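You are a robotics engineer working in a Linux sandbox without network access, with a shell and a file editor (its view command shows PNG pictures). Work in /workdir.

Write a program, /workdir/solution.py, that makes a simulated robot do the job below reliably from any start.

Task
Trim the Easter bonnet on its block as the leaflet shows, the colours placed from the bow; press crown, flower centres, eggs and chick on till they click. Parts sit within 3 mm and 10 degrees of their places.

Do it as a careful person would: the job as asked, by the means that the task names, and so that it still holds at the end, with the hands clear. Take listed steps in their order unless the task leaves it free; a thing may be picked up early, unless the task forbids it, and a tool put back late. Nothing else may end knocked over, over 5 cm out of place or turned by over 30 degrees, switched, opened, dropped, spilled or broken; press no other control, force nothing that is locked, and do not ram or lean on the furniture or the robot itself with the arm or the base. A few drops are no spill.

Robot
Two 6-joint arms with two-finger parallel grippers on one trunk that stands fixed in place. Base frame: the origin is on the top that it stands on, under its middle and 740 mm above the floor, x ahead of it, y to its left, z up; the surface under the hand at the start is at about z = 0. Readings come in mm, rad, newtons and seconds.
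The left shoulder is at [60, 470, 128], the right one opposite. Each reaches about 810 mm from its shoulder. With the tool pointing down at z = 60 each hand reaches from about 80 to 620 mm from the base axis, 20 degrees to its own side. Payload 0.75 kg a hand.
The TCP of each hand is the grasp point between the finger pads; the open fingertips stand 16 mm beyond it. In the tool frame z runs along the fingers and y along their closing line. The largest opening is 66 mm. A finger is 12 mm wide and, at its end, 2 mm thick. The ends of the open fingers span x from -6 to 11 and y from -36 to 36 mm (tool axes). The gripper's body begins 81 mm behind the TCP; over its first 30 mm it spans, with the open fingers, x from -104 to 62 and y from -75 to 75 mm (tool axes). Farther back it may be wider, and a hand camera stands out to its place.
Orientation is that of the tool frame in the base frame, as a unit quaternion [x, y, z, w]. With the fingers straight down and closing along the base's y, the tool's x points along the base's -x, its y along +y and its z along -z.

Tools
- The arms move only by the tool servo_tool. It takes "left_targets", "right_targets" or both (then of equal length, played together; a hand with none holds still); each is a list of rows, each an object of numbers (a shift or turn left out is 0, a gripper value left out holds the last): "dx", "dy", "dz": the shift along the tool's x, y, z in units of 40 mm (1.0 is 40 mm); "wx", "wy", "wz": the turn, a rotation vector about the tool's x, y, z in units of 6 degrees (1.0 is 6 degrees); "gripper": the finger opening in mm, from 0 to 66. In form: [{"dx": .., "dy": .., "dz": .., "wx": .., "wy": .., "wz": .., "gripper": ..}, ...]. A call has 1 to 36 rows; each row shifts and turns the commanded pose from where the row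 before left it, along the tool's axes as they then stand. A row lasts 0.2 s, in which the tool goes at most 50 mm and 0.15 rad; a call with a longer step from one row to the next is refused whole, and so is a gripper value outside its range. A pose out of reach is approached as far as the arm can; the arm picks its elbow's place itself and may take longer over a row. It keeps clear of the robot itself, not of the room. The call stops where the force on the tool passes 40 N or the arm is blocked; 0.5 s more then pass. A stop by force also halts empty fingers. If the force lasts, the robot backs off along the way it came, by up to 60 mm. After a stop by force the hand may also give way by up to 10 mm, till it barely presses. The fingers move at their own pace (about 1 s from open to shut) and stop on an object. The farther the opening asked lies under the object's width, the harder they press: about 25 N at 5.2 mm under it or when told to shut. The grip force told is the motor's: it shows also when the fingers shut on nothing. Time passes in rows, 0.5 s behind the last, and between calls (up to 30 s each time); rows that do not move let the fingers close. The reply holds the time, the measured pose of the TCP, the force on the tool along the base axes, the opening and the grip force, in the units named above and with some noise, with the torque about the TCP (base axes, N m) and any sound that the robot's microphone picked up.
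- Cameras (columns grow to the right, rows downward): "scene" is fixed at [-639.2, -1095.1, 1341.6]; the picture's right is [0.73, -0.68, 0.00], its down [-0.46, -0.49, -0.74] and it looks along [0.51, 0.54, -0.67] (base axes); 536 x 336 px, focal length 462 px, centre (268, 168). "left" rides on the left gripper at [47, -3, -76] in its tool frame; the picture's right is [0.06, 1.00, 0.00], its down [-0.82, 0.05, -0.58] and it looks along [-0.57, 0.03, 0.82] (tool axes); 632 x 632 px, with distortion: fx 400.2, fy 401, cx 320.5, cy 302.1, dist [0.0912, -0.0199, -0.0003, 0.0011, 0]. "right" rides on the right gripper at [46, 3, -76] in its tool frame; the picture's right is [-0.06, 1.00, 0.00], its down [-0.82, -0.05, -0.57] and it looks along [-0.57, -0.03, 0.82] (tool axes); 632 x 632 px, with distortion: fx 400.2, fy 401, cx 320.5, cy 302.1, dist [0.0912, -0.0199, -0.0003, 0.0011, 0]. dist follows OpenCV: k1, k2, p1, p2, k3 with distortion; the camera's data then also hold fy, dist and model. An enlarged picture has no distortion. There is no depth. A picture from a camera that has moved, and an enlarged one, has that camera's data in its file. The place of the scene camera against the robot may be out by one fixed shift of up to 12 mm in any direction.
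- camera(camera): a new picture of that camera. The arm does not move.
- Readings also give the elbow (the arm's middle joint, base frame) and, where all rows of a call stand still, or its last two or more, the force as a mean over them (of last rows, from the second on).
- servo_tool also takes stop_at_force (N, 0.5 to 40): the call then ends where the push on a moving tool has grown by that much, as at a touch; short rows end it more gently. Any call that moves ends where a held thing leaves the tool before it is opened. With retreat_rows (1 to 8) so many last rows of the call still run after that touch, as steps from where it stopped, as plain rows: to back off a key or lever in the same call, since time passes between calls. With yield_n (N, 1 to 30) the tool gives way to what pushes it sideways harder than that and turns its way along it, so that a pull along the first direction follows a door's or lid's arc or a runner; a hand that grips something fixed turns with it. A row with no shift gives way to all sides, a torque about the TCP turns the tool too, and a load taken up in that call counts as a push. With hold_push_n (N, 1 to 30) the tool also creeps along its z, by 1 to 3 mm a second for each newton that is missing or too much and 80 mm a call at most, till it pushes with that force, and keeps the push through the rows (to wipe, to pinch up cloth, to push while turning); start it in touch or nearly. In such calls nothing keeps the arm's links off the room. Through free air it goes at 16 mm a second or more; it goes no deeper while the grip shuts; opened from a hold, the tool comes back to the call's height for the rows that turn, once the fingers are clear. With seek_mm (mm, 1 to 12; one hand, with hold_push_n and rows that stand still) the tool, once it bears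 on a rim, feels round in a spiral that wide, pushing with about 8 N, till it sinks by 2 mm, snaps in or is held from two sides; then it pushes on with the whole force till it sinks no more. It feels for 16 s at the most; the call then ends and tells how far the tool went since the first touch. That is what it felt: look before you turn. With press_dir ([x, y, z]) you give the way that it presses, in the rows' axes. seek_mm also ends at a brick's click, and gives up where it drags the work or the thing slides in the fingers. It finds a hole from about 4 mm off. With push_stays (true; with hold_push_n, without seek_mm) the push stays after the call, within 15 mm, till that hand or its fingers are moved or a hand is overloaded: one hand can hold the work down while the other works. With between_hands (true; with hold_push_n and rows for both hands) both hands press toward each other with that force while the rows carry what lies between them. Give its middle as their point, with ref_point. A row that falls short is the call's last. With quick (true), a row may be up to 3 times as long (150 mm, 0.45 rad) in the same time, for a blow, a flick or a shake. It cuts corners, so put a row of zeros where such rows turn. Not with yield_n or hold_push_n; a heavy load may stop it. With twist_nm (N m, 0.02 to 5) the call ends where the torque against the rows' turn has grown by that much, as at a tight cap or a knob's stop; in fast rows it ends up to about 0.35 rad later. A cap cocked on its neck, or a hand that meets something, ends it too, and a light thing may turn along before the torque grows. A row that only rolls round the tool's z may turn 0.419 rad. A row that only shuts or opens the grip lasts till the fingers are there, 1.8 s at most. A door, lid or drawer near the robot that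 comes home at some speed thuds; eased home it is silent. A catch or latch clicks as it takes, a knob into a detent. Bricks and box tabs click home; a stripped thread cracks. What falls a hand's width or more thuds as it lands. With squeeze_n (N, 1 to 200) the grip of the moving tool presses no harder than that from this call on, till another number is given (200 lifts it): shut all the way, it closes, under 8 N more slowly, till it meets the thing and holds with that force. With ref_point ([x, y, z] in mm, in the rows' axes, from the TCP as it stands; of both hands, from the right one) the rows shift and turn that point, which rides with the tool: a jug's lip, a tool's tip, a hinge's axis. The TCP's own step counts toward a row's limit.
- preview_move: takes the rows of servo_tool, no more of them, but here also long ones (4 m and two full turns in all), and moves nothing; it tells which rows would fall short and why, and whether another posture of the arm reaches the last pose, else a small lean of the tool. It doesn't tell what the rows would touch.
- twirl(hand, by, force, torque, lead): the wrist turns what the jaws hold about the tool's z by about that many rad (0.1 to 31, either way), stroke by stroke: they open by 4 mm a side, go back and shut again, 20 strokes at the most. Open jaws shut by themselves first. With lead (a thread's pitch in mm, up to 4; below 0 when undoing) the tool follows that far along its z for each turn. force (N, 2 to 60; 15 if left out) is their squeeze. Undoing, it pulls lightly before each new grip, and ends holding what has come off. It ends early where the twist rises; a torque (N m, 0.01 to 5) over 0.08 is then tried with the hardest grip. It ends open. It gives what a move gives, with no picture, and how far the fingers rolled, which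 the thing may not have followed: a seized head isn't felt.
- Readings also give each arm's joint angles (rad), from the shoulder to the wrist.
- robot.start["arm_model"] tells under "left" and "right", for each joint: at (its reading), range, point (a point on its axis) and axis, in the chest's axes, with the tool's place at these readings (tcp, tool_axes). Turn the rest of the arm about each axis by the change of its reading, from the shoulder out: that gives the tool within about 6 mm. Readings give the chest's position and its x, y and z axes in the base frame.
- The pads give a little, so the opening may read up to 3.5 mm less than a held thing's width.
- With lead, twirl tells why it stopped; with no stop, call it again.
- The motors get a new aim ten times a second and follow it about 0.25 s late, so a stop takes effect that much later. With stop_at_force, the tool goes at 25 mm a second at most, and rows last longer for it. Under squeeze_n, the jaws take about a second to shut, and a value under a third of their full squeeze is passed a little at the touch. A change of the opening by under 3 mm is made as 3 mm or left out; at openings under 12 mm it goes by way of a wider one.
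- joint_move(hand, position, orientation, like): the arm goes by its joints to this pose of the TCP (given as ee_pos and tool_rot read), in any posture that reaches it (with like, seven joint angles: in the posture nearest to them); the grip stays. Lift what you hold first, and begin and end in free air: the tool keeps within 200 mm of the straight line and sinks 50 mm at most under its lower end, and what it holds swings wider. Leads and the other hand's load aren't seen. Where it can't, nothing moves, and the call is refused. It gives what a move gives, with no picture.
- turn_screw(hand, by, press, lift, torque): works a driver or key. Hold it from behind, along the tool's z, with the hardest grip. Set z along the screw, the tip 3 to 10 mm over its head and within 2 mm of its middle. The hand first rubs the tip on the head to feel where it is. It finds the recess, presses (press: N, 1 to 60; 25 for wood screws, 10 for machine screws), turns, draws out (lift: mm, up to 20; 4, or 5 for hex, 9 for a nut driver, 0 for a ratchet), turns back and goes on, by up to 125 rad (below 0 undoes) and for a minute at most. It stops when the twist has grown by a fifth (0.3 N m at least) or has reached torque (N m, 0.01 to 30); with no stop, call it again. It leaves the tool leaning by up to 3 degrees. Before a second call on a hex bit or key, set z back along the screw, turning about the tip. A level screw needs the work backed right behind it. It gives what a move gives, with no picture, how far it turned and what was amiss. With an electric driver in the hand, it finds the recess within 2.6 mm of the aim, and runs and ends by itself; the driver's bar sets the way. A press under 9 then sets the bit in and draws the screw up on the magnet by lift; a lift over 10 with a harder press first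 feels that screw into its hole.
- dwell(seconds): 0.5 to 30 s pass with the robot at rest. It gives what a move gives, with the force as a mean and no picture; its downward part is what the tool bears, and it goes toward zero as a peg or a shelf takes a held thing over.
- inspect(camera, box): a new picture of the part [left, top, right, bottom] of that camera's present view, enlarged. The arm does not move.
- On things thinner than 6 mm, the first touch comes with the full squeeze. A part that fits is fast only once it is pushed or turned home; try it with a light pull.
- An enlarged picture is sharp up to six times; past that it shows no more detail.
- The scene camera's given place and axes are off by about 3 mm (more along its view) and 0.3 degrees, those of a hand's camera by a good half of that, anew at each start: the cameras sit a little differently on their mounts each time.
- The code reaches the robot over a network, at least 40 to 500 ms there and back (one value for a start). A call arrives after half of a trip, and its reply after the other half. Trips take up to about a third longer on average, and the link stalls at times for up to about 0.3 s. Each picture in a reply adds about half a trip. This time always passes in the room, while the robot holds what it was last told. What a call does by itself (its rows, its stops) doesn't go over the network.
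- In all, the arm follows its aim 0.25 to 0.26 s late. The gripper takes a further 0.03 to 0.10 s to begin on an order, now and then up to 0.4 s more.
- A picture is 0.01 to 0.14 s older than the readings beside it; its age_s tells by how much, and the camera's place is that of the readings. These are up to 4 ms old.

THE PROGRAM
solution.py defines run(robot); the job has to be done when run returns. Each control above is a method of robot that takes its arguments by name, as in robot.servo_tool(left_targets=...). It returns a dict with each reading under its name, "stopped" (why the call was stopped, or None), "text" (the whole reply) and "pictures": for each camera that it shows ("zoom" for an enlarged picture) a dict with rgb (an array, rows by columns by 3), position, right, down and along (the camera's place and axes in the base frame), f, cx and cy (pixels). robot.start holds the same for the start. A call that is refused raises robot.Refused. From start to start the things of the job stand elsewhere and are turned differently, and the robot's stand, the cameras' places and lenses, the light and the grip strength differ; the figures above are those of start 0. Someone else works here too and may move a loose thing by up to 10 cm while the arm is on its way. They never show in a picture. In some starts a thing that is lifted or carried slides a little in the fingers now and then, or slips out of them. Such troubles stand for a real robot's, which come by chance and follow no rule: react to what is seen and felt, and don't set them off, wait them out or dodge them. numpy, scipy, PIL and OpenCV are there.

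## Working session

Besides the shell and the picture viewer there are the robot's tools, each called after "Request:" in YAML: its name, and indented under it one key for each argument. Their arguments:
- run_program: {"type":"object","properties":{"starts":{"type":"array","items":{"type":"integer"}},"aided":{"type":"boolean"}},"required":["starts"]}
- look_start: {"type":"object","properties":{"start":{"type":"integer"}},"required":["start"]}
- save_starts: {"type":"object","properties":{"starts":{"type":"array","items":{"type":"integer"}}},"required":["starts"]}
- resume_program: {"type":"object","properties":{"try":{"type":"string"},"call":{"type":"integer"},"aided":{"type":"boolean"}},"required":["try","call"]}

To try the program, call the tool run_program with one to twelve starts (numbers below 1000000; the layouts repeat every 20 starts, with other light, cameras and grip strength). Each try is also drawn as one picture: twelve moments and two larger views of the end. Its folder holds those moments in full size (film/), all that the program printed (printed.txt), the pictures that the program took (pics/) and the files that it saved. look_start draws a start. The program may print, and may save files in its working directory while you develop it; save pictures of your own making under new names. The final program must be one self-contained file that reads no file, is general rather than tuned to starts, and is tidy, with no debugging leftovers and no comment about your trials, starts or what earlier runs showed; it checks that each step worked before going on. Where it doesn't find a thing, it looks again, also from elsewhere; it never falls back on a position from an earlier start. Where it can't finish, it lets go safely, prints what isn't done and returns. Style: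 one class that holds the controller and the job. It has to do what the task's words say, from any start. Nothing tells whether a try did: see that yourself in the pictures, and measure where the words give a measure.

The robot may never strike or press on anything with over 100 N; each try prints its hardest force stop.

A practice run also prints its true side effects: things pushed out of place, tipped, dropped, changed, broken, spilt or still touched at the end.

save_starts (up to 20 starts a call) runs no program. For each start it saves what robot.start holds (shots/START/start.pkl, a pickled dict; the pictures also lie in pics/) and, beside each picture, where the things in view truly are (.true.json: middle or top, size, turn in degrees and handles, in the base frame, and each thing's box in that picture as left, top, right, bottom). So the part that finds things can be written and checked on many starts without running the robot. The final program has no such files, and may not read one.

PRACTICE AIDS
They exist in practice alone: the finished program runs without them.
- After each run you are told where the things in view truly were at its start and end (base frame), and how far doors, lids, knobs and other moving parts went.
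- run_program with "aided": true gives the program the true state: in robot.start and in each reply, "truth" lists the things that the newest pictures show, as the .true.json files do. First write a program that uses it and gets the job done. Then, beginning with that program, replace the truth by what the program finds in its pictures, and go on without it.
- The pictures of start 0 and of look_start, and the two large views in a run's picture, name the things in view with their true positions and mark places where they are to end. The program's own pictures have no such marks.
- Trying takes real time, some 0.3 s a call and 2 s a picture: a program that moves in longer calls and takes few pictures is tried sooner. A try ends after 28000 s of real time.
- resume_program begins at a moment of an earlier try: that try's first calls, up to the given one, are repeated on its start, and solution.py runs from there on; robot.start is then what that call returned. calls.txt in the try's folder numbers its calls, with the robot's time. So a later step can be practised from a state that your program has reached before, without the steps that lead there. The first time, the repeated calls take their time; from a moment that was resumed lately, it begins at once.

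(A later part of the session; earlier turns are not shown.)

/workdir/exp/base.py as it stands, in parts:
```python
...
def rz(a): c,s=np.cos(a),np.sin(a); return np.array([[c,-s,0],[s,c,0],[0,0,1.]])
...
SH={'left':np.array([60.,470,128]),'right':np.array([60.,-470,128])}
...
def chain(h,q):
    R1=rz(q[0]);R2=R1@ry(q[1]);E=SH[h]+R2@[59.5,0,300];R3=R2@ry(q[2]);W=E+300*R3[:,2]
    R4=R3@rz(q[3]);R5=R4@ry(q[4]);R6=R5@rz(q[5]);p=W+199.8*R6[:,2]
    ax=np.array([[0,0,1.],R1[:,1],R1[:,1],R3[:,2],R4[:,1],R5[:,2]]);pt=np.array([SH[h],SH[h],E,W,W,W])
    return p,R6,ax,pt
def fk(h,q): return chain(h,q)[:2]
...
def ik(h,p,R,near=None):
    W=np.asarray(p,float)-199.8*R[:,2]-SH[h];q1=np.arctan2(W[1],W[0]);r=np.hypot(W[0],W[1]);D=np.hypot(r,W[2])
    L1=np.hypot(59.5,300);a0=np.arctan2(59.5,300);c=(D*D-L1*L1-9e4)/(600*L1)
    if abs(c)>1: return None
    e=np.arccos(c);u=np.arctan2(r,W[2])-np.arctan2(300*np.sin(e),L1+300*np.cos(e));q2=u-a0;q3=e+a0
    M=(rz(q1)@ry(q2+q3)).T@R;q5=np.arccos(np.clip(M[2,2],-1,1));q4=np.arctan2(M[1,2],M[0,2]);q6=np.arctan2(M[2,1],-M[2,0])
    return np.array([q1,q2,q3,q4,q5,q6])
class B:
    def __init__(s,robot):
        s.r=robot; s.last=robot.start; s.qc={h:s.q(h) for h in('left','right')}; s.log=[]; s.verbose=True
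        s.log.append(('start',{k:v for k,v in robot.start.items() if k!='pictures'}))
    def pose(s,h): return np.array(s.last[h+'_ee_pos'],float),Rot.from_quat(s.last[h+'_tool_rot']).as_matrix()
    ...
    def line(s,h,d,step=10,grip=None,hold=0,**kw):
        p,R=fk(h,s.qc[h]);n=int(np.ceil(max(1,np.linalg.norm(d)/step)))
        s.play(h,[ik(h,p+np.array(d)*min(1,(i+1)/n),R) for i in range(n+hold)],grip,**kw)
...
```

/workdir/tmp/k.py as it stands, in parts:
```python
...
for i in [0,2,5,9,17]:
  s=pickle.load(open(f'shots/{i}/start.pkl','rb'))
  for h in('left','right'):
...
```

View /workdir/tmp/m.png

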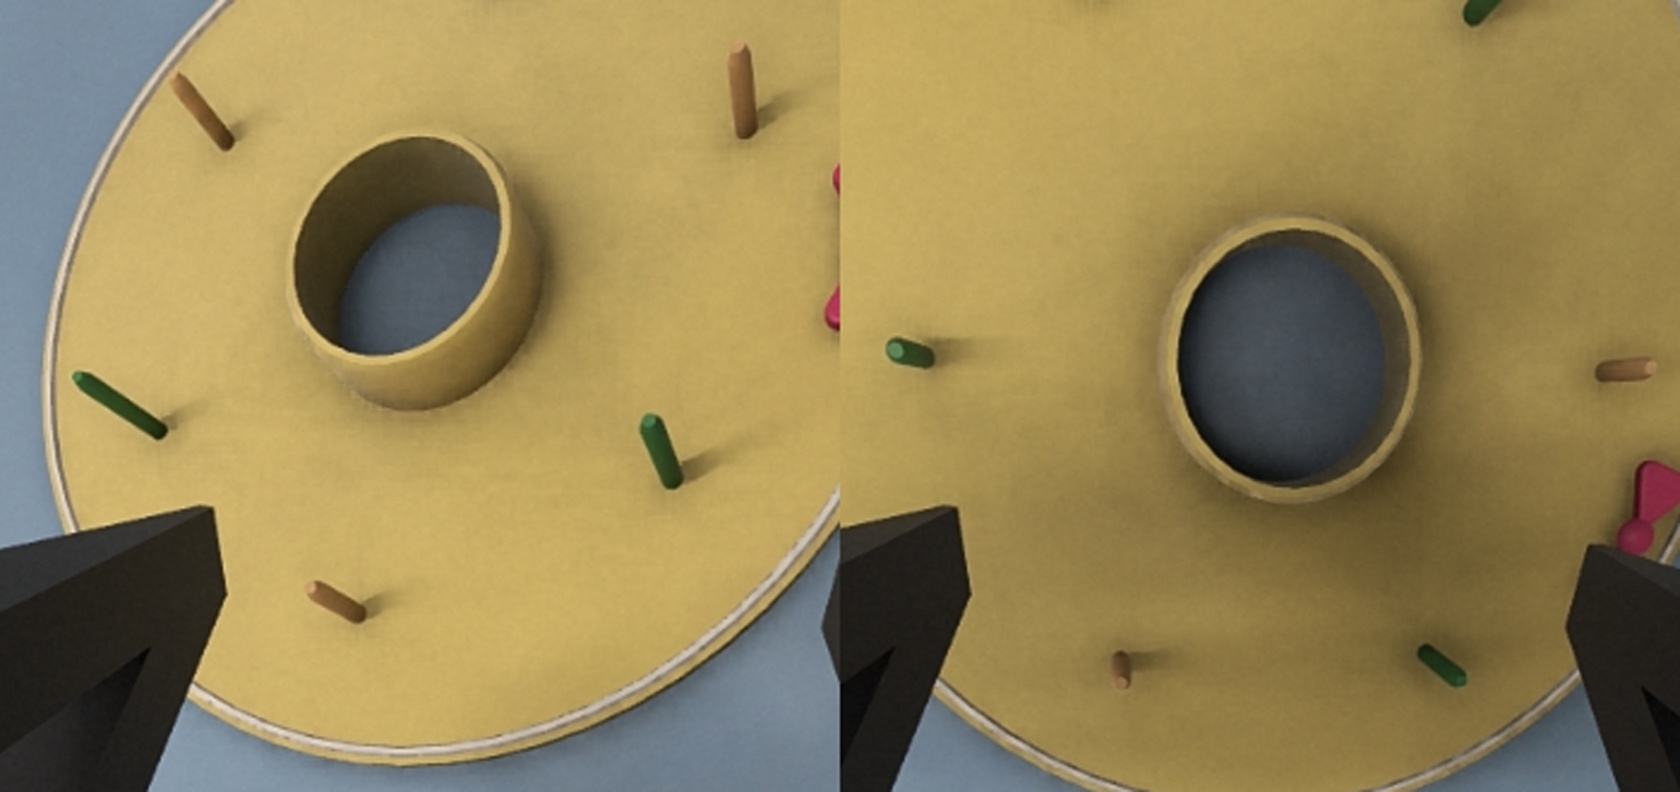

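```bash
cd /workdir; cat > exp/vis.py <<'E'
import numpy as np, cv2, pickle
from scipy.spatial.transform import Rotation as Rot
def rv(w): return Rot.from_rotvec(w).as_matrix()
class View:
    def __init__(s,p):
        s.rgb=p['rgb'];s.pos=np.array(p['position'],float)
        u,_,vt=np.linalg.svd(np.array([p['right'],p['down'],p['along']],float).T);s.R=u@vt
        s.f=np.array([p['f'],p.get('fy',p['f'])]);s.c=np.array([p['cx'],p['cy']])-0.5;s.dist=np.array(p.get('dist',np.zeros(5)),float)
        s.img=cv2.GaussianBlur(s.rgb.astype(np.float32),(0,0),0.7)
    def project(s,X):
        d=(np.asarray(X,float)-s.pos)@s.R;xy=d[...,:2]/np.maximum(d[...,2:],1.)
        k1,k2,p1,p2,_=s.dist;x,y=xy[...,0],xy[...,1];r2=np.minimum(x*x+y*y,2.);g=1+k1*r2+k2*r2*r2
        return np.stack([x*g+2*p1*x*y+p2*(r2+2*x*x),y*g+p1*(r2+2*y*y)+2*p2*x*y],-1)*s.f+s.c
    def ray(s,uv):
        K=np.array([[s.f[0],0,s.c[0]],[0,s.f[1],s.c[1]],[0,0,1]])
        xy=cv2.undistortPoints(np.asarray(uv,float).reshape(-1,1,2),K,s.dist).reshape(-1,2)
        return (np.c_[xy,np.ones(len(xy))]@s.R.T).reshape(*np.shape(uv)[:-1],3)
    def on_plane(s,uv,z):
        d=s.ray(uv);return s.pos+d*((z-s.pos[2])/d[...,2:])
    def sample(s,uv,img=None):
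        uv=uv.astype(np.float32);return cv2.remap(s.img if img is None else img,uv[...,0],uv[...,1],cv2.INTER_LINEAR,borderMode=cv2.BORDER_REPLICATE)
def lathe(prof,n=48,at=(0,0,0)):
    a=np.arange(n)*2*np.pi/n
    return np.concatenate([np.c_[r*np.cos(a),r*np.sin(a),np.full(n,z)] for r,z in prof])+at
def outline(view,P,step):
    """samples on the convex outline of points P: index pairs, fractions, uv, outward normals"""
    uv=view.project(P);h=cv2.convexHull(uv.astype(np.float32),returnPoints=False)[:,0]
    a,b=h,np.roll(h,-1);e=uv[b]-uv[a];L=np.linalg.norm(e,axis=1)+1e-9;c=np.r_[0,np.cumsum(L)]
    n=max(8,min(400,int(c[-1]/step)));t=(np.arange(n)+.5)*c[-1]/n;k=np.searchsorted(c,t)-1;f=(t-c[k])/L[k]
    nr=np.c_[e[k,1],-e[k,0]]/L[k,None];p=uv[a[k]]+e[k]*f[:,None]
    if np.sum((p-p.mean(0))*nr)<0:nr=-nr
    return a[k],b[k],f,p,nr,uv[h]
def load(run):
    L=pickle.load(open(f'/workdir/runs/{run}/log.pkl','rb'));out={}
    for g in L:
        if g[0]=='pic':
            p=dict(g[3]);p['rgb']=cv2.imread(f'/workdir/runs/{run}/x_{g[1]}.png')[:,:,::-1].copy()
            v=View(p);v.cam=g[2];v.read=g[4];v.truth=g[5];v.qc=g[6] if len(g)>6 else None;out[g[1]]=v
    return L[0][1],out
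E
cat > tmp/cal.py <<'E'
import sys; sys.path.insert(0,'/workdir/exp')
from base import *
from vis import *
from scipy.optimize import least_squares
G0=dict(T=3.,rf=63.,re=63.,af=80.,ae=20.,hf=24.,he=18.,rc=20.,hc=23.,rp=2.)
def model(g):
    P=[lathe([(95,0),(95,g['T'])],180),lathe([(g['rc'],g['hc'])],60)]
    for k in range(3):
        for r,a,h in((g['rf'],g['af'],g['hf']),(g['re'],g['ae'],g['he'])):
            a=np.radians(a+120*k);P.append(lathe([(g['rp'],g['T']),(g['rp'],g['T']+h-2),(1,g['T']+h)],16,(r*np.cos(a),r*np.sin(a),0)))
    return P
def feats(v):
    I=v.img+4;v.yb=np.log(I[...,0]*I[...,1])/2-np.log(I[...,2]);v.rg=np.log(I[...,0]/I[...,1]);v.lum=np.log(I.mean(2))
    v.fing=cv2.dilate(cv2.morphologyEx((v.img.max(2)<60).astype(np.uint8),cv2.MORPH_OPEN,np.ones((15,15))),np.ones((13,13)))
def corr(v,P,R,t,L):
    out=[]
    for i,p in enumerate(P):
        a,b,f,uv,n,_=outline(v,p@R.T+t,4 if i<2 else 1.5)
        l=L if i!=1 else min(L,3)
        s=np.arange(-l,l+.01,.5);pts=uv[:,None]+n[:,None]*s[None,:,None]
        if i==0: d=-np.gradient(v.sample(pts,v.yb),axis=1);th=.04
        elif i==1: d=np.gradient(v.sample(pts,v.img[...,0]),axis=1);th=3
        else: d=np.gradient(v.sample(pts,v.img[...,1] if i%2 else v.img[...,0]),axis=1);th=3
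        k=np.clip(d.argmax(1),1,len(s)-2);r=np.arange(len(k));y0,y1,y2=d[r,k-1],d[r,k],d[r,k+1]
        o=s[k]+.5*np.clip(.5*(y0-y2)/np.minimum(y0-2*y1+y2,-1e-6),-1,1)
        ok=(y1>th)&(uv>5).all(1)&(uv<626).all(1)&(v.sample(uv[None],v.fing)[0]==0)
        out.append((i,a[ok],b[ok],f[ok],(uv+n*o[:,None])[ok],n[ok]))
    return out
def res(v,P,R,t,C): return np.concatenate([((v.project((P[i][a]*(1-f[:,None])+P[i][b]*f[:,None])@R.T+t)-u)*n).sum(1) for i,a,b,f,u,n in C])
def fit(v,P,R,t,Ls):
    for L in Ls:
        C=corr(v,P,R,t,L)
        x=least_squares(lambda x:res(v,P,rv(x[:3]/100)@R,t+x[3:],C),np.zeros(6),loss='cauchy',f_scale=L/5).x
        R=rv(x[:3]/100)@R;t=t+x[3:]
    return R,t,C
def init(v,c0):
    m=((v.yb>.35)&(v.rg<.25)&(v.rg>-.05)).astype(np.uint8)
    n,lab,st,cen=cv2.connectedComponentsWithStats(m);u=v.project(c0)
    k=1+np.argmax(st[1:,4]*np.exp(-np.linalg.norm(cen[1:]-u,axis=1)/100))
    cs,_=cv2.findContours((lab==k).astype(np.uint8),cv2.RETR_EXTERNAL,cv2.CHAIN_APPROX_NONE);c=max(cs,key=len)[:,0]
    hull=np.zeros_like(m);cv2.fillConvexPoly(hull,cv2.convexHull(c),1)
    c=c[(v.fing[c[:,1],c[:,0]]==0)&(c>3).all(1)&(c<628).all(1)];rays=v.ray(c.astype(float))
    def f(x):
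        R=rv([x[0]/100,x[1]/100,0]);o=(v.pos-c0-x[2:])@R;d=rays@R;p=o+d*(-o[2]/d[:,2:]);return np.r_[np.hypot(p[:,0],p[:,1])-94,x[:2]*.1]
    x=least_squares(f,np.zeros(5),loss='soft_l1',f_scale=.5).x;R=rv([x[0]/100,x[1]/100,0]);t=c0+x[2:]-R[:,2]*3
    return R,t,hull
if __name__=='__main__':
    V=[]
    for run in ['008_start1','008_start13','008_start5','008_start15']:
        st,vs=load(run);T={t['name']:t for t in st['truth']}['bonnet brim'];c0=np.array([*T['centre'][:2],3.])
        for name,v in vs.items():
            feats(v);R,t,hull=init(v,c0)
            yy,xx=np.nonzero((v.rg>.7)&(hull>0));
            if len(xx)<50: continue
            o=(v.pos-t)@R;d=v.ray(np.c_[xx,yy].astype(float))@R;p=o+d*((6-o[2])/d[:,2:]);p=np.median(p,0)
            R=R@rz(np.arctan2(p[1],p[0]));v.name=run+name;v.T=T
            v.pose=(R,t);V.append(v)
        print(run,T['yaw'],[round(np.degrees(np.arctan2(v.pose[0][1,0],v.pose[0][0,0]))) for v in V[-6:]],np.hypot(*p[:2]))
    g=dict(G0);keys=list(g)
    for it in range(5):
        P=model(g);A=[];B=[]
        for v in V:
            R,t,C=fit(v,P,*v.pose,[10,6,4] if it<2 else [4,2.5]);v.pose=(R,t);r=res(v,P,R,t,C);v.rms=np.median(abs(r));v.n=len(r)
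            Jp=np.array([res(v,P,rv(e[:3]/100)@R,t+e[3:],C)-r for e in np.eye(6)*.01]).T/.01
            Jg=np.array([res(v,model({**g,k:g[k]+.01}),R,t,C)-r for k in keys]).T/.01
            w=1/np.sqrt(1+(r/(1. if it<2 else .5))**2);Jp*=w[:,None];Jg*=w[:,None];Q=np.linalg.qr(Jp)[0]
            A.append(Jg-Q@(Q.T@Jg));B.append(r*w-Q@(Q.T@(r*w)))
        A=np.vstack(A+[np.eye(len(keys))*1.]);B=np.concatenate(B+[np.zeros(len(keys))]);dx=-np.linalg.lstsq(A,B)[0]*1.3
        g={k:round(g[k]+d,2) for k,d in zip(keys,dx)};print(g,np.median([v.rms for v in V]))
    pickle.dump([(v.name,v.pose,v.T,v.pos,v.R,v.read,v.qc,v.rms,v.n) for v in V],open('tmp/cal.pkl','wb'))
    ims=[]
    for v in V[14:20]:
        im=cv2.resize(v.rgb[:,:,::-1],None,fx=2,fy=2,interpolation=cv2.INTER_CUBIC)[:640,250:1000].copy()
        for p in P:
            for u in outline(v,p@v.pose[0].T+v.pose[1],3)[3]: cv2.circle(im,(int(u[0]*2+1-250),int(u[1]*2+1)),1,(0,0,255),-1)
        ims.append(im)
    cv2.imwrite('tmp/m.png',np.vstack([np.hstack(ims[:2]),np.hstack(ims[2:4])]))
E
time python3 tmp/cal.py
```

```text
008_start1 158.0 [63, 63, 70, 63, 63, 63] 85.77275982497173
008_start13 -115.0 [150, 151, 150, 150, 158, 151] 85.96580296585164
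008_start5 -89.0 [178, 175, 177, -179, 170, 172] 83.25941818796754
008_start15 179.0 [86, 86, 86, 86, 86, 89] 84.52331485492354
{'T': np.float64(3.65), 'rf': np.float64(65.68), 're': np.float64(65.62), 'af': np.float64(80.19), 'ae': np.float64(20.12), 'hf': np.float64(21.23), 'he': np.float64(14.21), 'rc': np.float64(20.93), 'hc': np.float64(19.33), 'rp': np.float64(1.76)} 0.5301589874353354
{'T': np.float64(1.61), 'rf': np.float64(65.81), 're': np.float64(65.79), 'af': np.float64(80.28), 'ae': np.float64(20.23), 'hf': np.float64(22.74), 'he': np.float64(14.61), 'rc': np.float64(20.96), 'hc': np.float64(17.48), 'rp': np.float64(1.93)} 0.16432825686783054
{'T': np.float64(1.42), 'rf': np.float64(65.77), 're': np.float64(65.79), 'af': np.float64(80.31), 'ae': np.float64(20.28), 'hf': np.float64(22.97), 'he': np.float64(15.03), 'rc': np.float64(20.95), 'hc': np.float64(17.37), 'rp': np.float64(1.92)} 0.10333082264058185
{'T': np.float64(1.45), 'rf': np.float64(65.78), 're': np.float64(65.79), 'af': np.float64(80.37), 'ae': np.float64(20.34), 'hf': np.float64(23.0), 'he': np.float64(15.3), 'rc': np.float64(20.95), 'hc': np.float64(17.38), 'rp': np.float64(1.92)} 0.10464644040087773
{'T': np.float64(1.42), 'rf': np.float64(65.78), 're': np.float64(65.79), 'af': np.float64(80.44), 'ae': np.float64(20.42), 'hf': np.float64(23.0), 'he': np.float64(15.5), 'rc': np.float64(20.95), 'hc': np.float64(17.35), 'rp': np.float64(1.92)} 0.10379316409372666
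real	0m48.517s
user	0m47.586s
sys	0m1.411s
```

View /workdir/tmp/m.png

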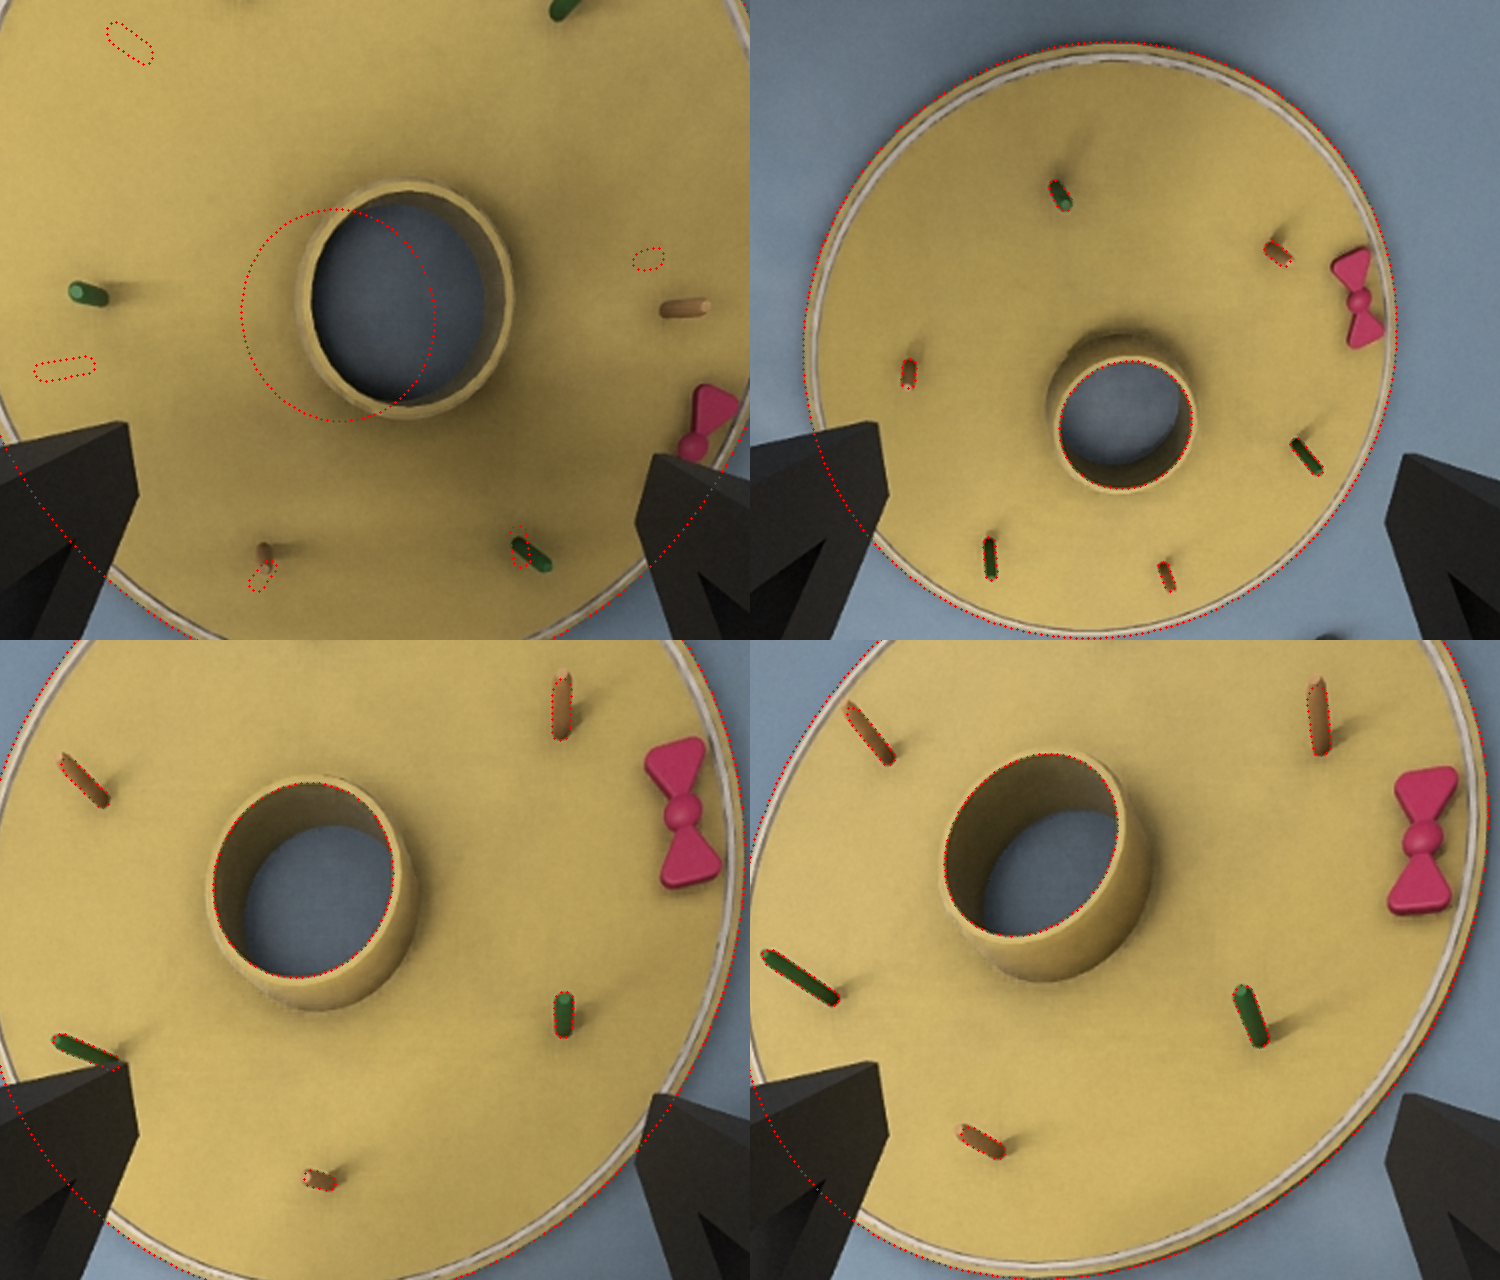

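```bash
cd /workdir; cat > tmp/cal2.py <<'E'
import sys; sys.path.insert(0,'/workdir/exp')
from base import *
from vis import *
from scipy.optimize import least_squares
np.set_printoptions(precision=2,suppress=True,linewidth=220)
D=pickle.load(open('tmp/cal.pkl','rb'))
h='left'
def data(run):
    out=[]
    for name,(R,t),T,pos,Rc,read,qc,rms,n in D:
        if not name.startswith(run+'v') or rms>.16: continue
        p=np.array(read[h+'_ee_pos']);Rt=Rot.from_quat(read[h+'_tool_rot']).as_matrix()
        out.append(dict(name=name,Rb=Rc.T@R,tb=Rc.T@(t-pos),Rc=Rc,pos=pos,p=p,Rt=Rt,q=ik(h,p,Rt),qc=qc[h],T=T,R=R,t=t))
    return out
if __name__=='__main__':
  for run in ['008_start1','008_start13','008_start5','008_start15']:
    V=data(run);T=V[0]['T'];R0=rz(np.radians(T['yaw']-90));t0=np.array([*T['centre'][:2],0])
    print(run,len(V))
    for v in V[:(22 if run=='008_start1' else 6)]:
        E=R0@v['R'].T; tp=E@(v['p']-v['t'])+t0
        print(v['name'][-3:],v['q'],'tcp err tool',v['Rt'].T@(tp-v['p']),'rot tool',np.degrees(v['Rt'].T@Rot.from_matrix(E).as_rotvec()),'base',tp-v['p'],np.degrees(Rot.from_matrix(E).as_rotvec()))
E
python3 tmp/cal2.py
```

```text
008_start1 22
v00 [-0.71 -0.09  1.83  0.06  1.54  1.16] tcp err tool [ 5.61  0.69 -1.35] rot tool [ 0.66  1.2  -3.28] base [2.41 4.95 1.86] [ 1.54 -0.14  3.2 ]
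v01 [-0.68  0.44  1.21  0.01  2.07  0.62] tcp err tool [ 4.74  2.2  -2.69] rot tool [ 0.23  1.09 -3.49] base [2.3  3.95 3.7 ] [ 2.41 -0.65  2.68]
v02 [-0.6  -0.49  2.19 -0.1   1.33  0.09] tcp err tool [ 2.55  2.17 -0.68] rot tool [-0.5   1.3  -3.11] base [-0.67  3.35  0.18] [1.09 1.15 3.01]
v03 [-0.88 -0.    1.77  0.1   1.63 -0.1 ] tcp err tool [ 2.5   3.75 -1.2 ] rot tool [-0.52  1.29 -3.14] base [1.06 3.96 2.23] [ 1.54 -0.28  3.06]
v04 [-0.73  0.22  1.3  -0.05  2.04 -0.35] tcp err tool [ 0.77  3.02 -1.88] rot tool [-0.63  1.01 -3.35] base [1.17 2.58 2.29] [ 2.05 -0.08  2.91]
v05 [-1.03 -0.27  2.06  0.17  1.38 -0.89] tcp err tool [ 0.08  3.11 -0.33] rot tool [-1.23  0.56 -3.02] base [0.4  3.02 0.71] [0.89 0.01 3.18]
v06 [-0.94 -0.4   2.08  0.11  1.45 -0.28] tcp err tool [ 1.99  3.69 -0.47] rot tool [-0.82  1.22 -3.06] base [0.7  4.09 0.75] [1.09 0.28 3.2 ]
v07 [-0.73  0.05  1.9   0.02  1.41  0.57] tcp err tool [ 5.15  2.37 -1.88] rot tool [ 0.09  1.38 -3.18] base [1.27 5.22 2.61] [ 1.77 -0.06  2.98]
v08 [-0.98 -0.35  2.27  0.18  1.14 -0.46] tcp err tool [ 2.09  3.9  -0.44] rot tool [-1.01  1.13 -2.93] base [0.35 4.39 0.61] [0.9  0.31 3.16]
v09 [-0.81  0.02  1.71 -0.02  1.65 -0.77] tcp err tool [-0.19  2.84 -1.58] rot tool [-1.05  0.66 -3.22] base [0.62 2.55 1.92] [1.63 0.13 3.04]
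v10 [-0.39 -0.32  2.08 -0.16  1.37  1.28] tcp err tool [ 4.68  0.55 -1.23] rot tool [ 0.72  1.02 -3.12] base [0.93 4.76 0.47] [1.19 1.1  2.94]
v11 [-0.63 -0.28  2.23 -0.12  1.12 -0.2 ] tcp err tool [ 2.3   2.96 -1.04] rot tool [-0.75  1.11 -3.07] base [-1.05  3.7   0.57] [1.13 1.15 2.94]
v12 [-1.11 -0.29  2.17  0.28  1.32 -0.26] tcp err tool [ 2.94  4.48 -0.42] rot tool [-0.79  1.36 -2.92] base [1.61 4.87 1.61] [ 0.9  -0.32  3.17]
v13 [-0.66  0.37  1.36 -0.15  1.85 -1.37] tcp err tool [-1.15  0.79 -2.67] rot tool [-0.83  0.02 -3.27] base [1.53 0.96 2.42] [1.97 0.09 2.74]
v14 [-0.69  0.16  1.79 -0.08  1.49 -0.56] tcp err tool [ 8.81 39.22  2.74] rot tool [10.21 -3.51 11.1 ] base [-4.46 39.85  3.95] [-13.25  -1.13  -7.93]
v15 [-1.01 -0.39  2.15  0.18  1.39 -0.12] tcp err tool [ 2.5   3.62 -0.32] rot tool [-0.69  1.38 -2.98] base [1.25 4.13 0.91] [ 1.05 -0.    3.19]
v16 [-0.53  0.49  1.43 -0.16  1.83  0.23] tcp err tool [ 4.17  2.53 -3.76] rot tool [-0.16  0.98 -3.37] base [1.29 3.97 4.53] [2.59 0.1  2.38]
v17 [-0.39  0.63  1.34 -0.28  1.93  0.19] tcp err tool [ 4.28  1.86 -4.65] rot tool [-0.12  0.85 -3.39] base [1.59 3.78 5.16] [2.84 0.59 1.96]
v18 [-0.62  0.46  1.47 -0.06  1.78  0.46] tcp err tool [ 5.11  2.65 -3.14] rot tool [-0.    1.07 -3.39] base [1.78 4.68 4.24] [ 2.46 -0.37  2.55]
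v19 [-0.65  0.82  0.95 -0.11  2.19 -0.41] tcp err tool [ 2.22  3.62 -3.86] rot tool [-0.44  0.79 -3.43] base [2.09 2.15 4.89] [ 2.74 -0.58  2.18]
v20 [-0.35 -0.07  1.95 -0.22  1.48  0.66] tcp err tool [ 3.48  1.28 -2.05] rot tool [ 0.04  1.24 -3.32] base [-0.4   3.84  1.74] [1.84 1.14 2.8 ]
v21 [-0.42  0.19  1.69 -0.16  1.65  0.81] tcp err tool [ 4.59  1.26 -2.85] rot tool [ 0.25  1.06 -3.35] base [0.74 4.73 2.8 ] [2.18 0.61 2.7 ]
008_start13 20
v00 [-0.76 -0.19  1.93  0.05  1.53  1.15] tcp err tool [ 0.23 -2.87 -1.05] rot tool [ 0.71 -1.6  -1.61] base [-2.55  1.04  1.34] [-1.16  1.    1.82]
v01 [-0.73  0.34  1.37  0.01  2.01  0.62] tcp err tool [ 2.67 -0.9  -0.77] rot tool [ 1.57 -1.4  -0.78] base [-0.83  1.81  2.14] [-1.14  0.7   1.8 ]
v02 [-0.63 -0.78  2.4  -0.12  1.27  0.03] tcp err tool [ 2.75 -2.76 -1.36] rot tool [ 1.39 -0.29 -2.02] base [-4.01 -0.31  0.94] [-1.53  1.04  1.63]
v03 [-0.94 -0.24  2.03  0.08  1.49 -0.23] tcp err tool [ 3.39 -1.81 -0.75] rot tool [ 1.68  0.43 -1.62] base [-3.73  0.73  0.95] [-0.95  1.14  1.85]
v04 [-0.71 -0.08  1.64 -0.09  1.86 -0.39] tcp err tool [ 1.86 -0.41 -0.98] rot tool [ 1.88  0.57 -1.01] base [-1.56  0.09  1.46] [-1.24  1.02  1.52]
v05 [-1.18 -0.5   2.28  0.22  1.3  -1.13] tcp err tool [ 5.41  1.1  -0.63] rot tool [ 0.41  1.32 -1.89] base [-5.29  1.64 -0.51] [-0.68  1.33  1.8 ]
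008_start5 5
v01 [-0.46 -0.1   1.83  0.04  1.53  1.16] tcp err tool [-5.47 -2.89  2.15] rot tool [-2.2  -0.29 -2.82] base [-3.38 -5.11 -2.31] [-0.16 -2.42  2.64]
v08 [-0.45 -0.24  2.09 -0.    1.3   0.74] tcp err tool [-5.12 -3.56  1.25] rot tool [-1.57 -1.08 -2.65] base [-1.43 -6.07 -1.25] [-0.4  -1.87  2.65]
v14 [-0.42  0.07  1.59 -0.15  1.74 -1.2 ] tcp err tool [-2.86 -5.    3.56] rot tool [ 2.14 -0.59 -2.84] base [ 4.31 -1.72 -4.94] [-0.25 -1.81  3.1 ]
v18 [-0.39  0.11  1.69 -0.06  1.68  0.48] tcp err tool [-4.56 -3.34  3.64] rot tool [-1.17 -1.69 -2.86] base [-0.84 -5.39 -3.94] [ 0.4  -2.17  2.74]
v20 [-0.5   0.04  1.76  0.04  1.59  0.66] tcp err tool [-5.52 -3.66  2.4 ] rot tool [-1.49 -1.34 -2.79] base [-1.74 -6.07 -3.11] [-0.11 -2.32  2.53]
008_start15 22
v00 [-0.84 -0.15  1.89  0.06  1.53  1.15] tcp err tool [ 2.69 -0.61  4.17] rot tool [ 1.22  0.57 -0.54] base [ 0.4   3.24 -3.79] [1.05 0.79 0.61]
v01 [-0.81  0.38  1.31  0.01  2.04  0.61] tcp err tool [2.86 2.04 2.45] rot tool [ 0.95  0.89 -0.46] base [ 0.81  3.98 -1.36] [0.94 0.85 0.54]
v02 [-0.72 -0.74  2.38 -0.12  1.25  0.02] tcp err tool [1.83 1.69 5.18] rot tool [ 0.04  1.35 -0.62] base [ 0.36  1.12 -5.63] [0.79 1.18 0.44]
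v03 [-1.01 -0.19  1.98  0.09  1.5  -0.23] tcp err tool [1.4  3.78 4.17] rot tool [-0.09  1.56 -0.46] base [ 1.73  4.28 -3.51] [1.18 0.93 0.62]
v04 [-0.81 -0.03  1.59 -0.09  1.87 -0.4 ] tcp err tool [-0.57  2.62  3.85] rot tool [-0.26  1.45 -0.47] base [ 0.61  2.7  -3.79] [0.94 1.15 0.41]
v05 [-1.24 -0.46  2.25  0.21  1.27 -1.11] tcp err tool [-0.89  4.31  5.6 ] rot tool [-1.3   0.99 -0.48] base [ 2.83  4.05 -5.13] [1.32 0.74 0.78]
```

```bash
cd /workdir; cat > tmp/cal3.py <<'E'
import sys; sys.path.insert(0,'/workdir/tmp')
from cal2 import *
def gtau(q):
    p,R,ax,pt=chain(h,q);W=pt[3];E=pt[2]
    ms=[(0.8,SH[h]+.65*(E-SH[h])),(0.75,E+.55*(W-E)),(0.9,W+80*R[:,2])]
    first=[0,0,1,2,2,2]
    return np.array([sum(m*np.cross((c-pt[j])/1e3,[0,0,-9.81])@ax[j] for m,c in ms[first[j]:]) for j in range(6)])
def camerr(v,x,use):
    q=v['q']+x[:6]/100
    if 'sag' in use: q=q+v['g']*np.array([0,x[6],x[7],x[8],x[9],0])/1000
    if 'bl' in use: q=q+np.tanh((v['qc']-v['q']-v['m'])/.004)*x[10:16]/1000
    if 'gain' in use: q=q+(v['q']-v['qm'])*x[31:37]/100
    p,R=fk(h,q)
    if 'base' in use: Rb=rv(x[25:28]/100);p=Rb@(p-SH[h])+SH[h]+x[28:31];R=Rb@R
    p0,R0=fk(h,v['q'])
    Rc=R@R0.T@v['Rc']@rv(x[16:19]/100);pos=p+R@(R0.T@(v['pos']-p0)+x[19:22])
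    Rw=rz(np.radians(v['T']['yaw']-90)+x[22]/100);tw=np.array([*(v['T']['centre'][:2]+x[23:25]),0])
    return np.r_[(Rc@v['tb']+pos-tw),Rot.from_matrix(Rc@v['Rb']@Rw.T).as_rotvec()]
sig=np.r_[[4]*6,[10]*4,[10]*6,[.3]*3,[1.5]*3,.7,.4,.4,[2]*3,[4]*3,[2]*6]
for run in ['008_start1','008_start13','008_start15']:
    V=[v for v in data(run) if v['name']!='008_start1v14']
    m=np.median([v['qc']-v['q'] for v in V],0);qm=np.mean([v['q'] for v in V],0)
    for v in V: v['g']=gtau(v['q']);v['m']=m;v['qm']=qm
    for use in [[],['sag'],['sag','bl'],['sag','base'],['sag','gain'],['sag','base','bl']]:
        f=lambda x:np.r_[np.concatenate([camerr(v,x,use)/np.r_[[.3]*3,[.002]*3] for v in V]),x/sig]
        x=least_squares(f,np.zeros(37),loss='soft_l1').x;r=np.array([camerr(v,x,use) for v in V]);r[:,3:]*=57.3
        print(run,use,'rms',np.median(abs(r),0)*1.48,'off deg',x[:6]*.573,'sag',x[6:10],'cam',x[16:19]*.573,x[19:22],'\n       ',('bl',x[10:16]) if 'bl' in use else '',('base',x[25:28]*.573,x[28:31]) if 'base' in use else '',x[31:37] if 'gain' in use else '')
E
time python3 tmp/cal3.py
```

```text
008_start1 [] rms [0.15 0.26 0.18 0.1  0.11 0.1 ] off deg [ 0.31 -0.07  0.38  0.37  0.64 -2.84] sag [-0.  0.  0.  0.] cam [0.26 0.14 0.08] [ 2.06 -0.74 -2.68] 
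          
008_start1 ['sag'] rms [0.14 0.32 0.2  0.07 0.09 0.09] off deg [ 0.45  0.66  0.07  0.39  0.64 -3.02] sag [ -1.37  -0.39 -13.29  -1.5 ] cam [0.29 0.11 0.06] [ 1.69 -0.71 -2.84] 
          
008_start1 ['sag', 'bl'] rms [0.12 0.31 0.22 0.07 0.1  0.08] off deg [ 0.42  0.61  0.21  0.41  0.64 -3.01] sag [ -1.33  -0.87 -13.    -0.28] cam [0.3  0.1  0.05] [ 1.66 -0.67 -2.84] 
        ('bl', array([-0.13,  0.41,  0.38,  0.03,  0.01,  0.02]))  
008_start1 ['sag', 'base'] rms [0.13 0.11 0.17 0.03 0.03 0.03] off deg [ 0.27  0.22  0.11  0.27  0.53 -2.85] sag [-0.56  0.9  -3.21  3.1 ] cam [0.26 0.02 0.  ] [ 2.01 -0.2  -1.39] 
         ('base', array([ 0.28, -0.12,  0.07]), array([ 2.7 , -0.93,  2.27])) 
008_start1 ['sag', 'gain'] rms [0.16 0.26 0.24 0.05 0.09 0.06] off deg [ 0.43  0.35 -0.21  0.37  0.59 -3.02] sag [-0.37  1.15 -0.61 -6.4 ] cam [0.29 0.12 0.07] [ 1.76 -0.7  -2.81] 
          [-0.09 -0.67 -0.32  0.65 -0.59 -0.14]
008_start1 ['sag', 'base', 'bl'] rms [0.15 0.11 0.16 0.04 0.04 0.04] off deg [ 0.28  0.22  0.19  0.26  0.51 -2.84] sag [-0.5   0.71 -1.95  3.85] cam [0.27 0.02 0.  ] [ 1.99 -0.21 -1.33] 
        ('bl', array([0.1 , 0.33, 0.08, 0.19, 0.01, 0.32])) ('base', array([ 0.25, -0.15,  0.07]), array([ 2.78, -1.04,  2.42])) 
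008_start13 [] rms [0.17 0.16 0.29 0.13 0.05 0.07] off deg [ 0.93 -0.29  0.57 -1.67 -0.33 -0.63] sag [ 0. -0.  0.  0.] cam [-0.07 -0.02 -0.01] [ 1.13 -0.23 -2.66] 
          
008_start13 ['sag'] rms [0.16 0.11 0.29 0.08 0.05 0.08] off deg [ 0.92 -0.24  0.61 -1.67 -0.15 -0.59] sag [-0.14 -0.99 -4.46  4.66] cam [-0.05 -0.01 -0.01] [ 0.99 -0.22 -1.94] 
          
008_start13 ['sag', 'bl'] rms [0.17 0.13 0.27 0.08 0.05 0.08] off deg [ 0.92 -0.25  0.61 -1.67 -0.15 -0.59] sag [-0.13 -0.98 -4.39  4.92] cam [-0.05 -0.02 -0.01] [ 0.99 -0.22 -1.93] 
        ('bl', array([ 0.09,  0.01, -0.02,  0.03, -0.07,  0.04]))  
008_start13 ['sag', 'base'] rms [0.12 0.1  0.24 0.06 0.05 0.07] off deg [ 0.78  0.15 -0.09 -1.74 -0.36 -0.52] sag [-0.32  2.43 -3.85  0.87] cam [-0.04 -0.05 -0.04] [ 0.88  0.   -1.93] 
         ('base', array([-0.05, -0.24,  0.19]), array([-1.04,  0.98,  0.94])) 
008_start13 ['sag', 'gain'] rms [0.18 0.11 0.14 0.06 0.05 0.06] off deg [ 0.93 -0.36  0.02 -1.67 -0.27 -0.59] sag [ 0.11  2.25 -1.29 -3.13] cam [-0.05 -0.01 -0.01] [ 1.03 -0.23 -2.02] 
          [-0.11 -0.32 -0.5   0.   -0.86 -0.12]
008_start13 ['sag', 'base', 'bl'] rms [0.14 0.12 0.21 0.05 0.05 0.07] off deg [ 0.79  0.18 -0.21 -1.76 -0.4  -0.51] sag [-0.33  3.06 -3.46  0.  ] cam [-0.04 -0.04 -0.03] [ 0.89 -0.   -1.94] 
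        ('bl', array([-0.08,  0.13,  0.3 , -0.04,  0.19,  0.08])) ('base', array([-0.04, -0.26,  0.19]), array([-1.  ,  1.06,  1.05])) 
008_start15 [] rms [0.14 0.22 0.37 0.11 0.06 0.04] off deg [ 0.72 -0.03  0.41 -0.24  0.89 -0.13] sag [-0.  0.  0. -0.] cam [0.16 0.07 0.05] [-0.18 -0.05  2.35] 
          
008_start15 ['sag'] rms [0.17 0.21 0.35 0.09 0.06 0.06] off deg [ 0.73  0.28 -0.22 -0.22  0.85 -0.07] sag [-0.53  2.12 -9.26 -3.27] cam [0.17 0.07 0.05] [-0.35 -0.03  2.29] 
          
008_start15 ['sag', 'bl'] rms [0.17 0.21 0.27 0.09 0.07 0.05] off deg [ 0.71  0.29  0.03 -0.2   0.84 -0.08] sag [-0.62  0.99 -8.64 -2.38] cam [0.17 0.05 0.04] [-0.34  0.06  2.28] 
        ('bl', array([-0.08, -0.79, -0.08, -0.1 ,  0.05, -0.19]))  
008_start15 ['sag', 'base'] rms [0.15 0.19 0.26 0.06 0.06 0.05] off deg [ 0.38  0.17  0.02 -0.34  0.76 -0.08] sag [-0.05  2.23  0.61  1.92] cam [0.18 0.02 0.01] [-0.24  0.19  3.14] 
         ('base', array([ 0.01, -0.24,  0.09]), array([ 3.18, -1.34,  1.51])) 
008_start15 ['sag', 'gain'] rms [0.2  0.18 0.18 0.07 0.05 0.06] off deg [ 0.71  0.39 -1.19 -0.23  0.65 -0.07] sag [ -0.77   6.99  -2.67 -16.02] cam [0.17 0.07 0.05] [-0.28 -0.01  1.7 ] 
          [-0.5  -0.16 -0.48  0.28 -0.85 -0.09]
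008_start15 ['sag', 'base', 'bl'] rms [0.13 0.14 0.24 0.06 0.05 0.05] off deg [ 0.37  0.15  0.18 -0.32  0.76 -0.08] sag [-0.08  1.55  0.27  2.24] cam [0.17 0.02 0.01] [-0.24  0.21  3.08] 
        ('bl', array([ 0.09, -0.34,  0.09,  0.04,  0.12, -0.38])) ('base', array([ 0.02, -0.21,  0.09]), array([ 3.18, -1.4 ,  1.44])) 
real	0m49.110s
user	0m49.241s
sys	0m0.048s
```

```bash
cd /workdir; cat > tmp/o.py <<'E'
import sys; sys.path.insert(0,'/workdir/exp')
from vis import *
ims=[]
xs=np.arange(800,-150,-4.);ys=np.arange(1000,-750,-4.)
X=np.stack([*np.meshgrid(xs,ys,indexing='ij'),np.zeros((len(xs),len(ys)))],-1)
for i in range(20):
    s=pickle.load(open(f'shots/{i}/start.pkl','rb'));v=View(s['pictures']['scene'])
    uv=v.project(X).astype(np.float32);im=cv2.remap(v.rgb,uv[...,0],uv[...,1],cv2.INTER_CUBIC)[:,:,::-1].copy()
    for x in(0,500,600): cv2.line(im,(0,int((800-x)/4)),(999,int((800-x)/4)),(0,0,255),1)
    for y in(600,0,-470): cv2.line(im,(int((1000-y)/4),0),(int((1000-y)/4),999),(0,0,255),1)
    cv2.putText(im,str(i),(5,25),0,0.9,(0,255,255),2);ims.append(im)
cv2.imwrite('tmp/m.png',np.vstack([np.hstack(ims[r*4:r*4+4]) for r in range(5)]))
E
python3 tmp/o.py
```

```text
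(no output)
```

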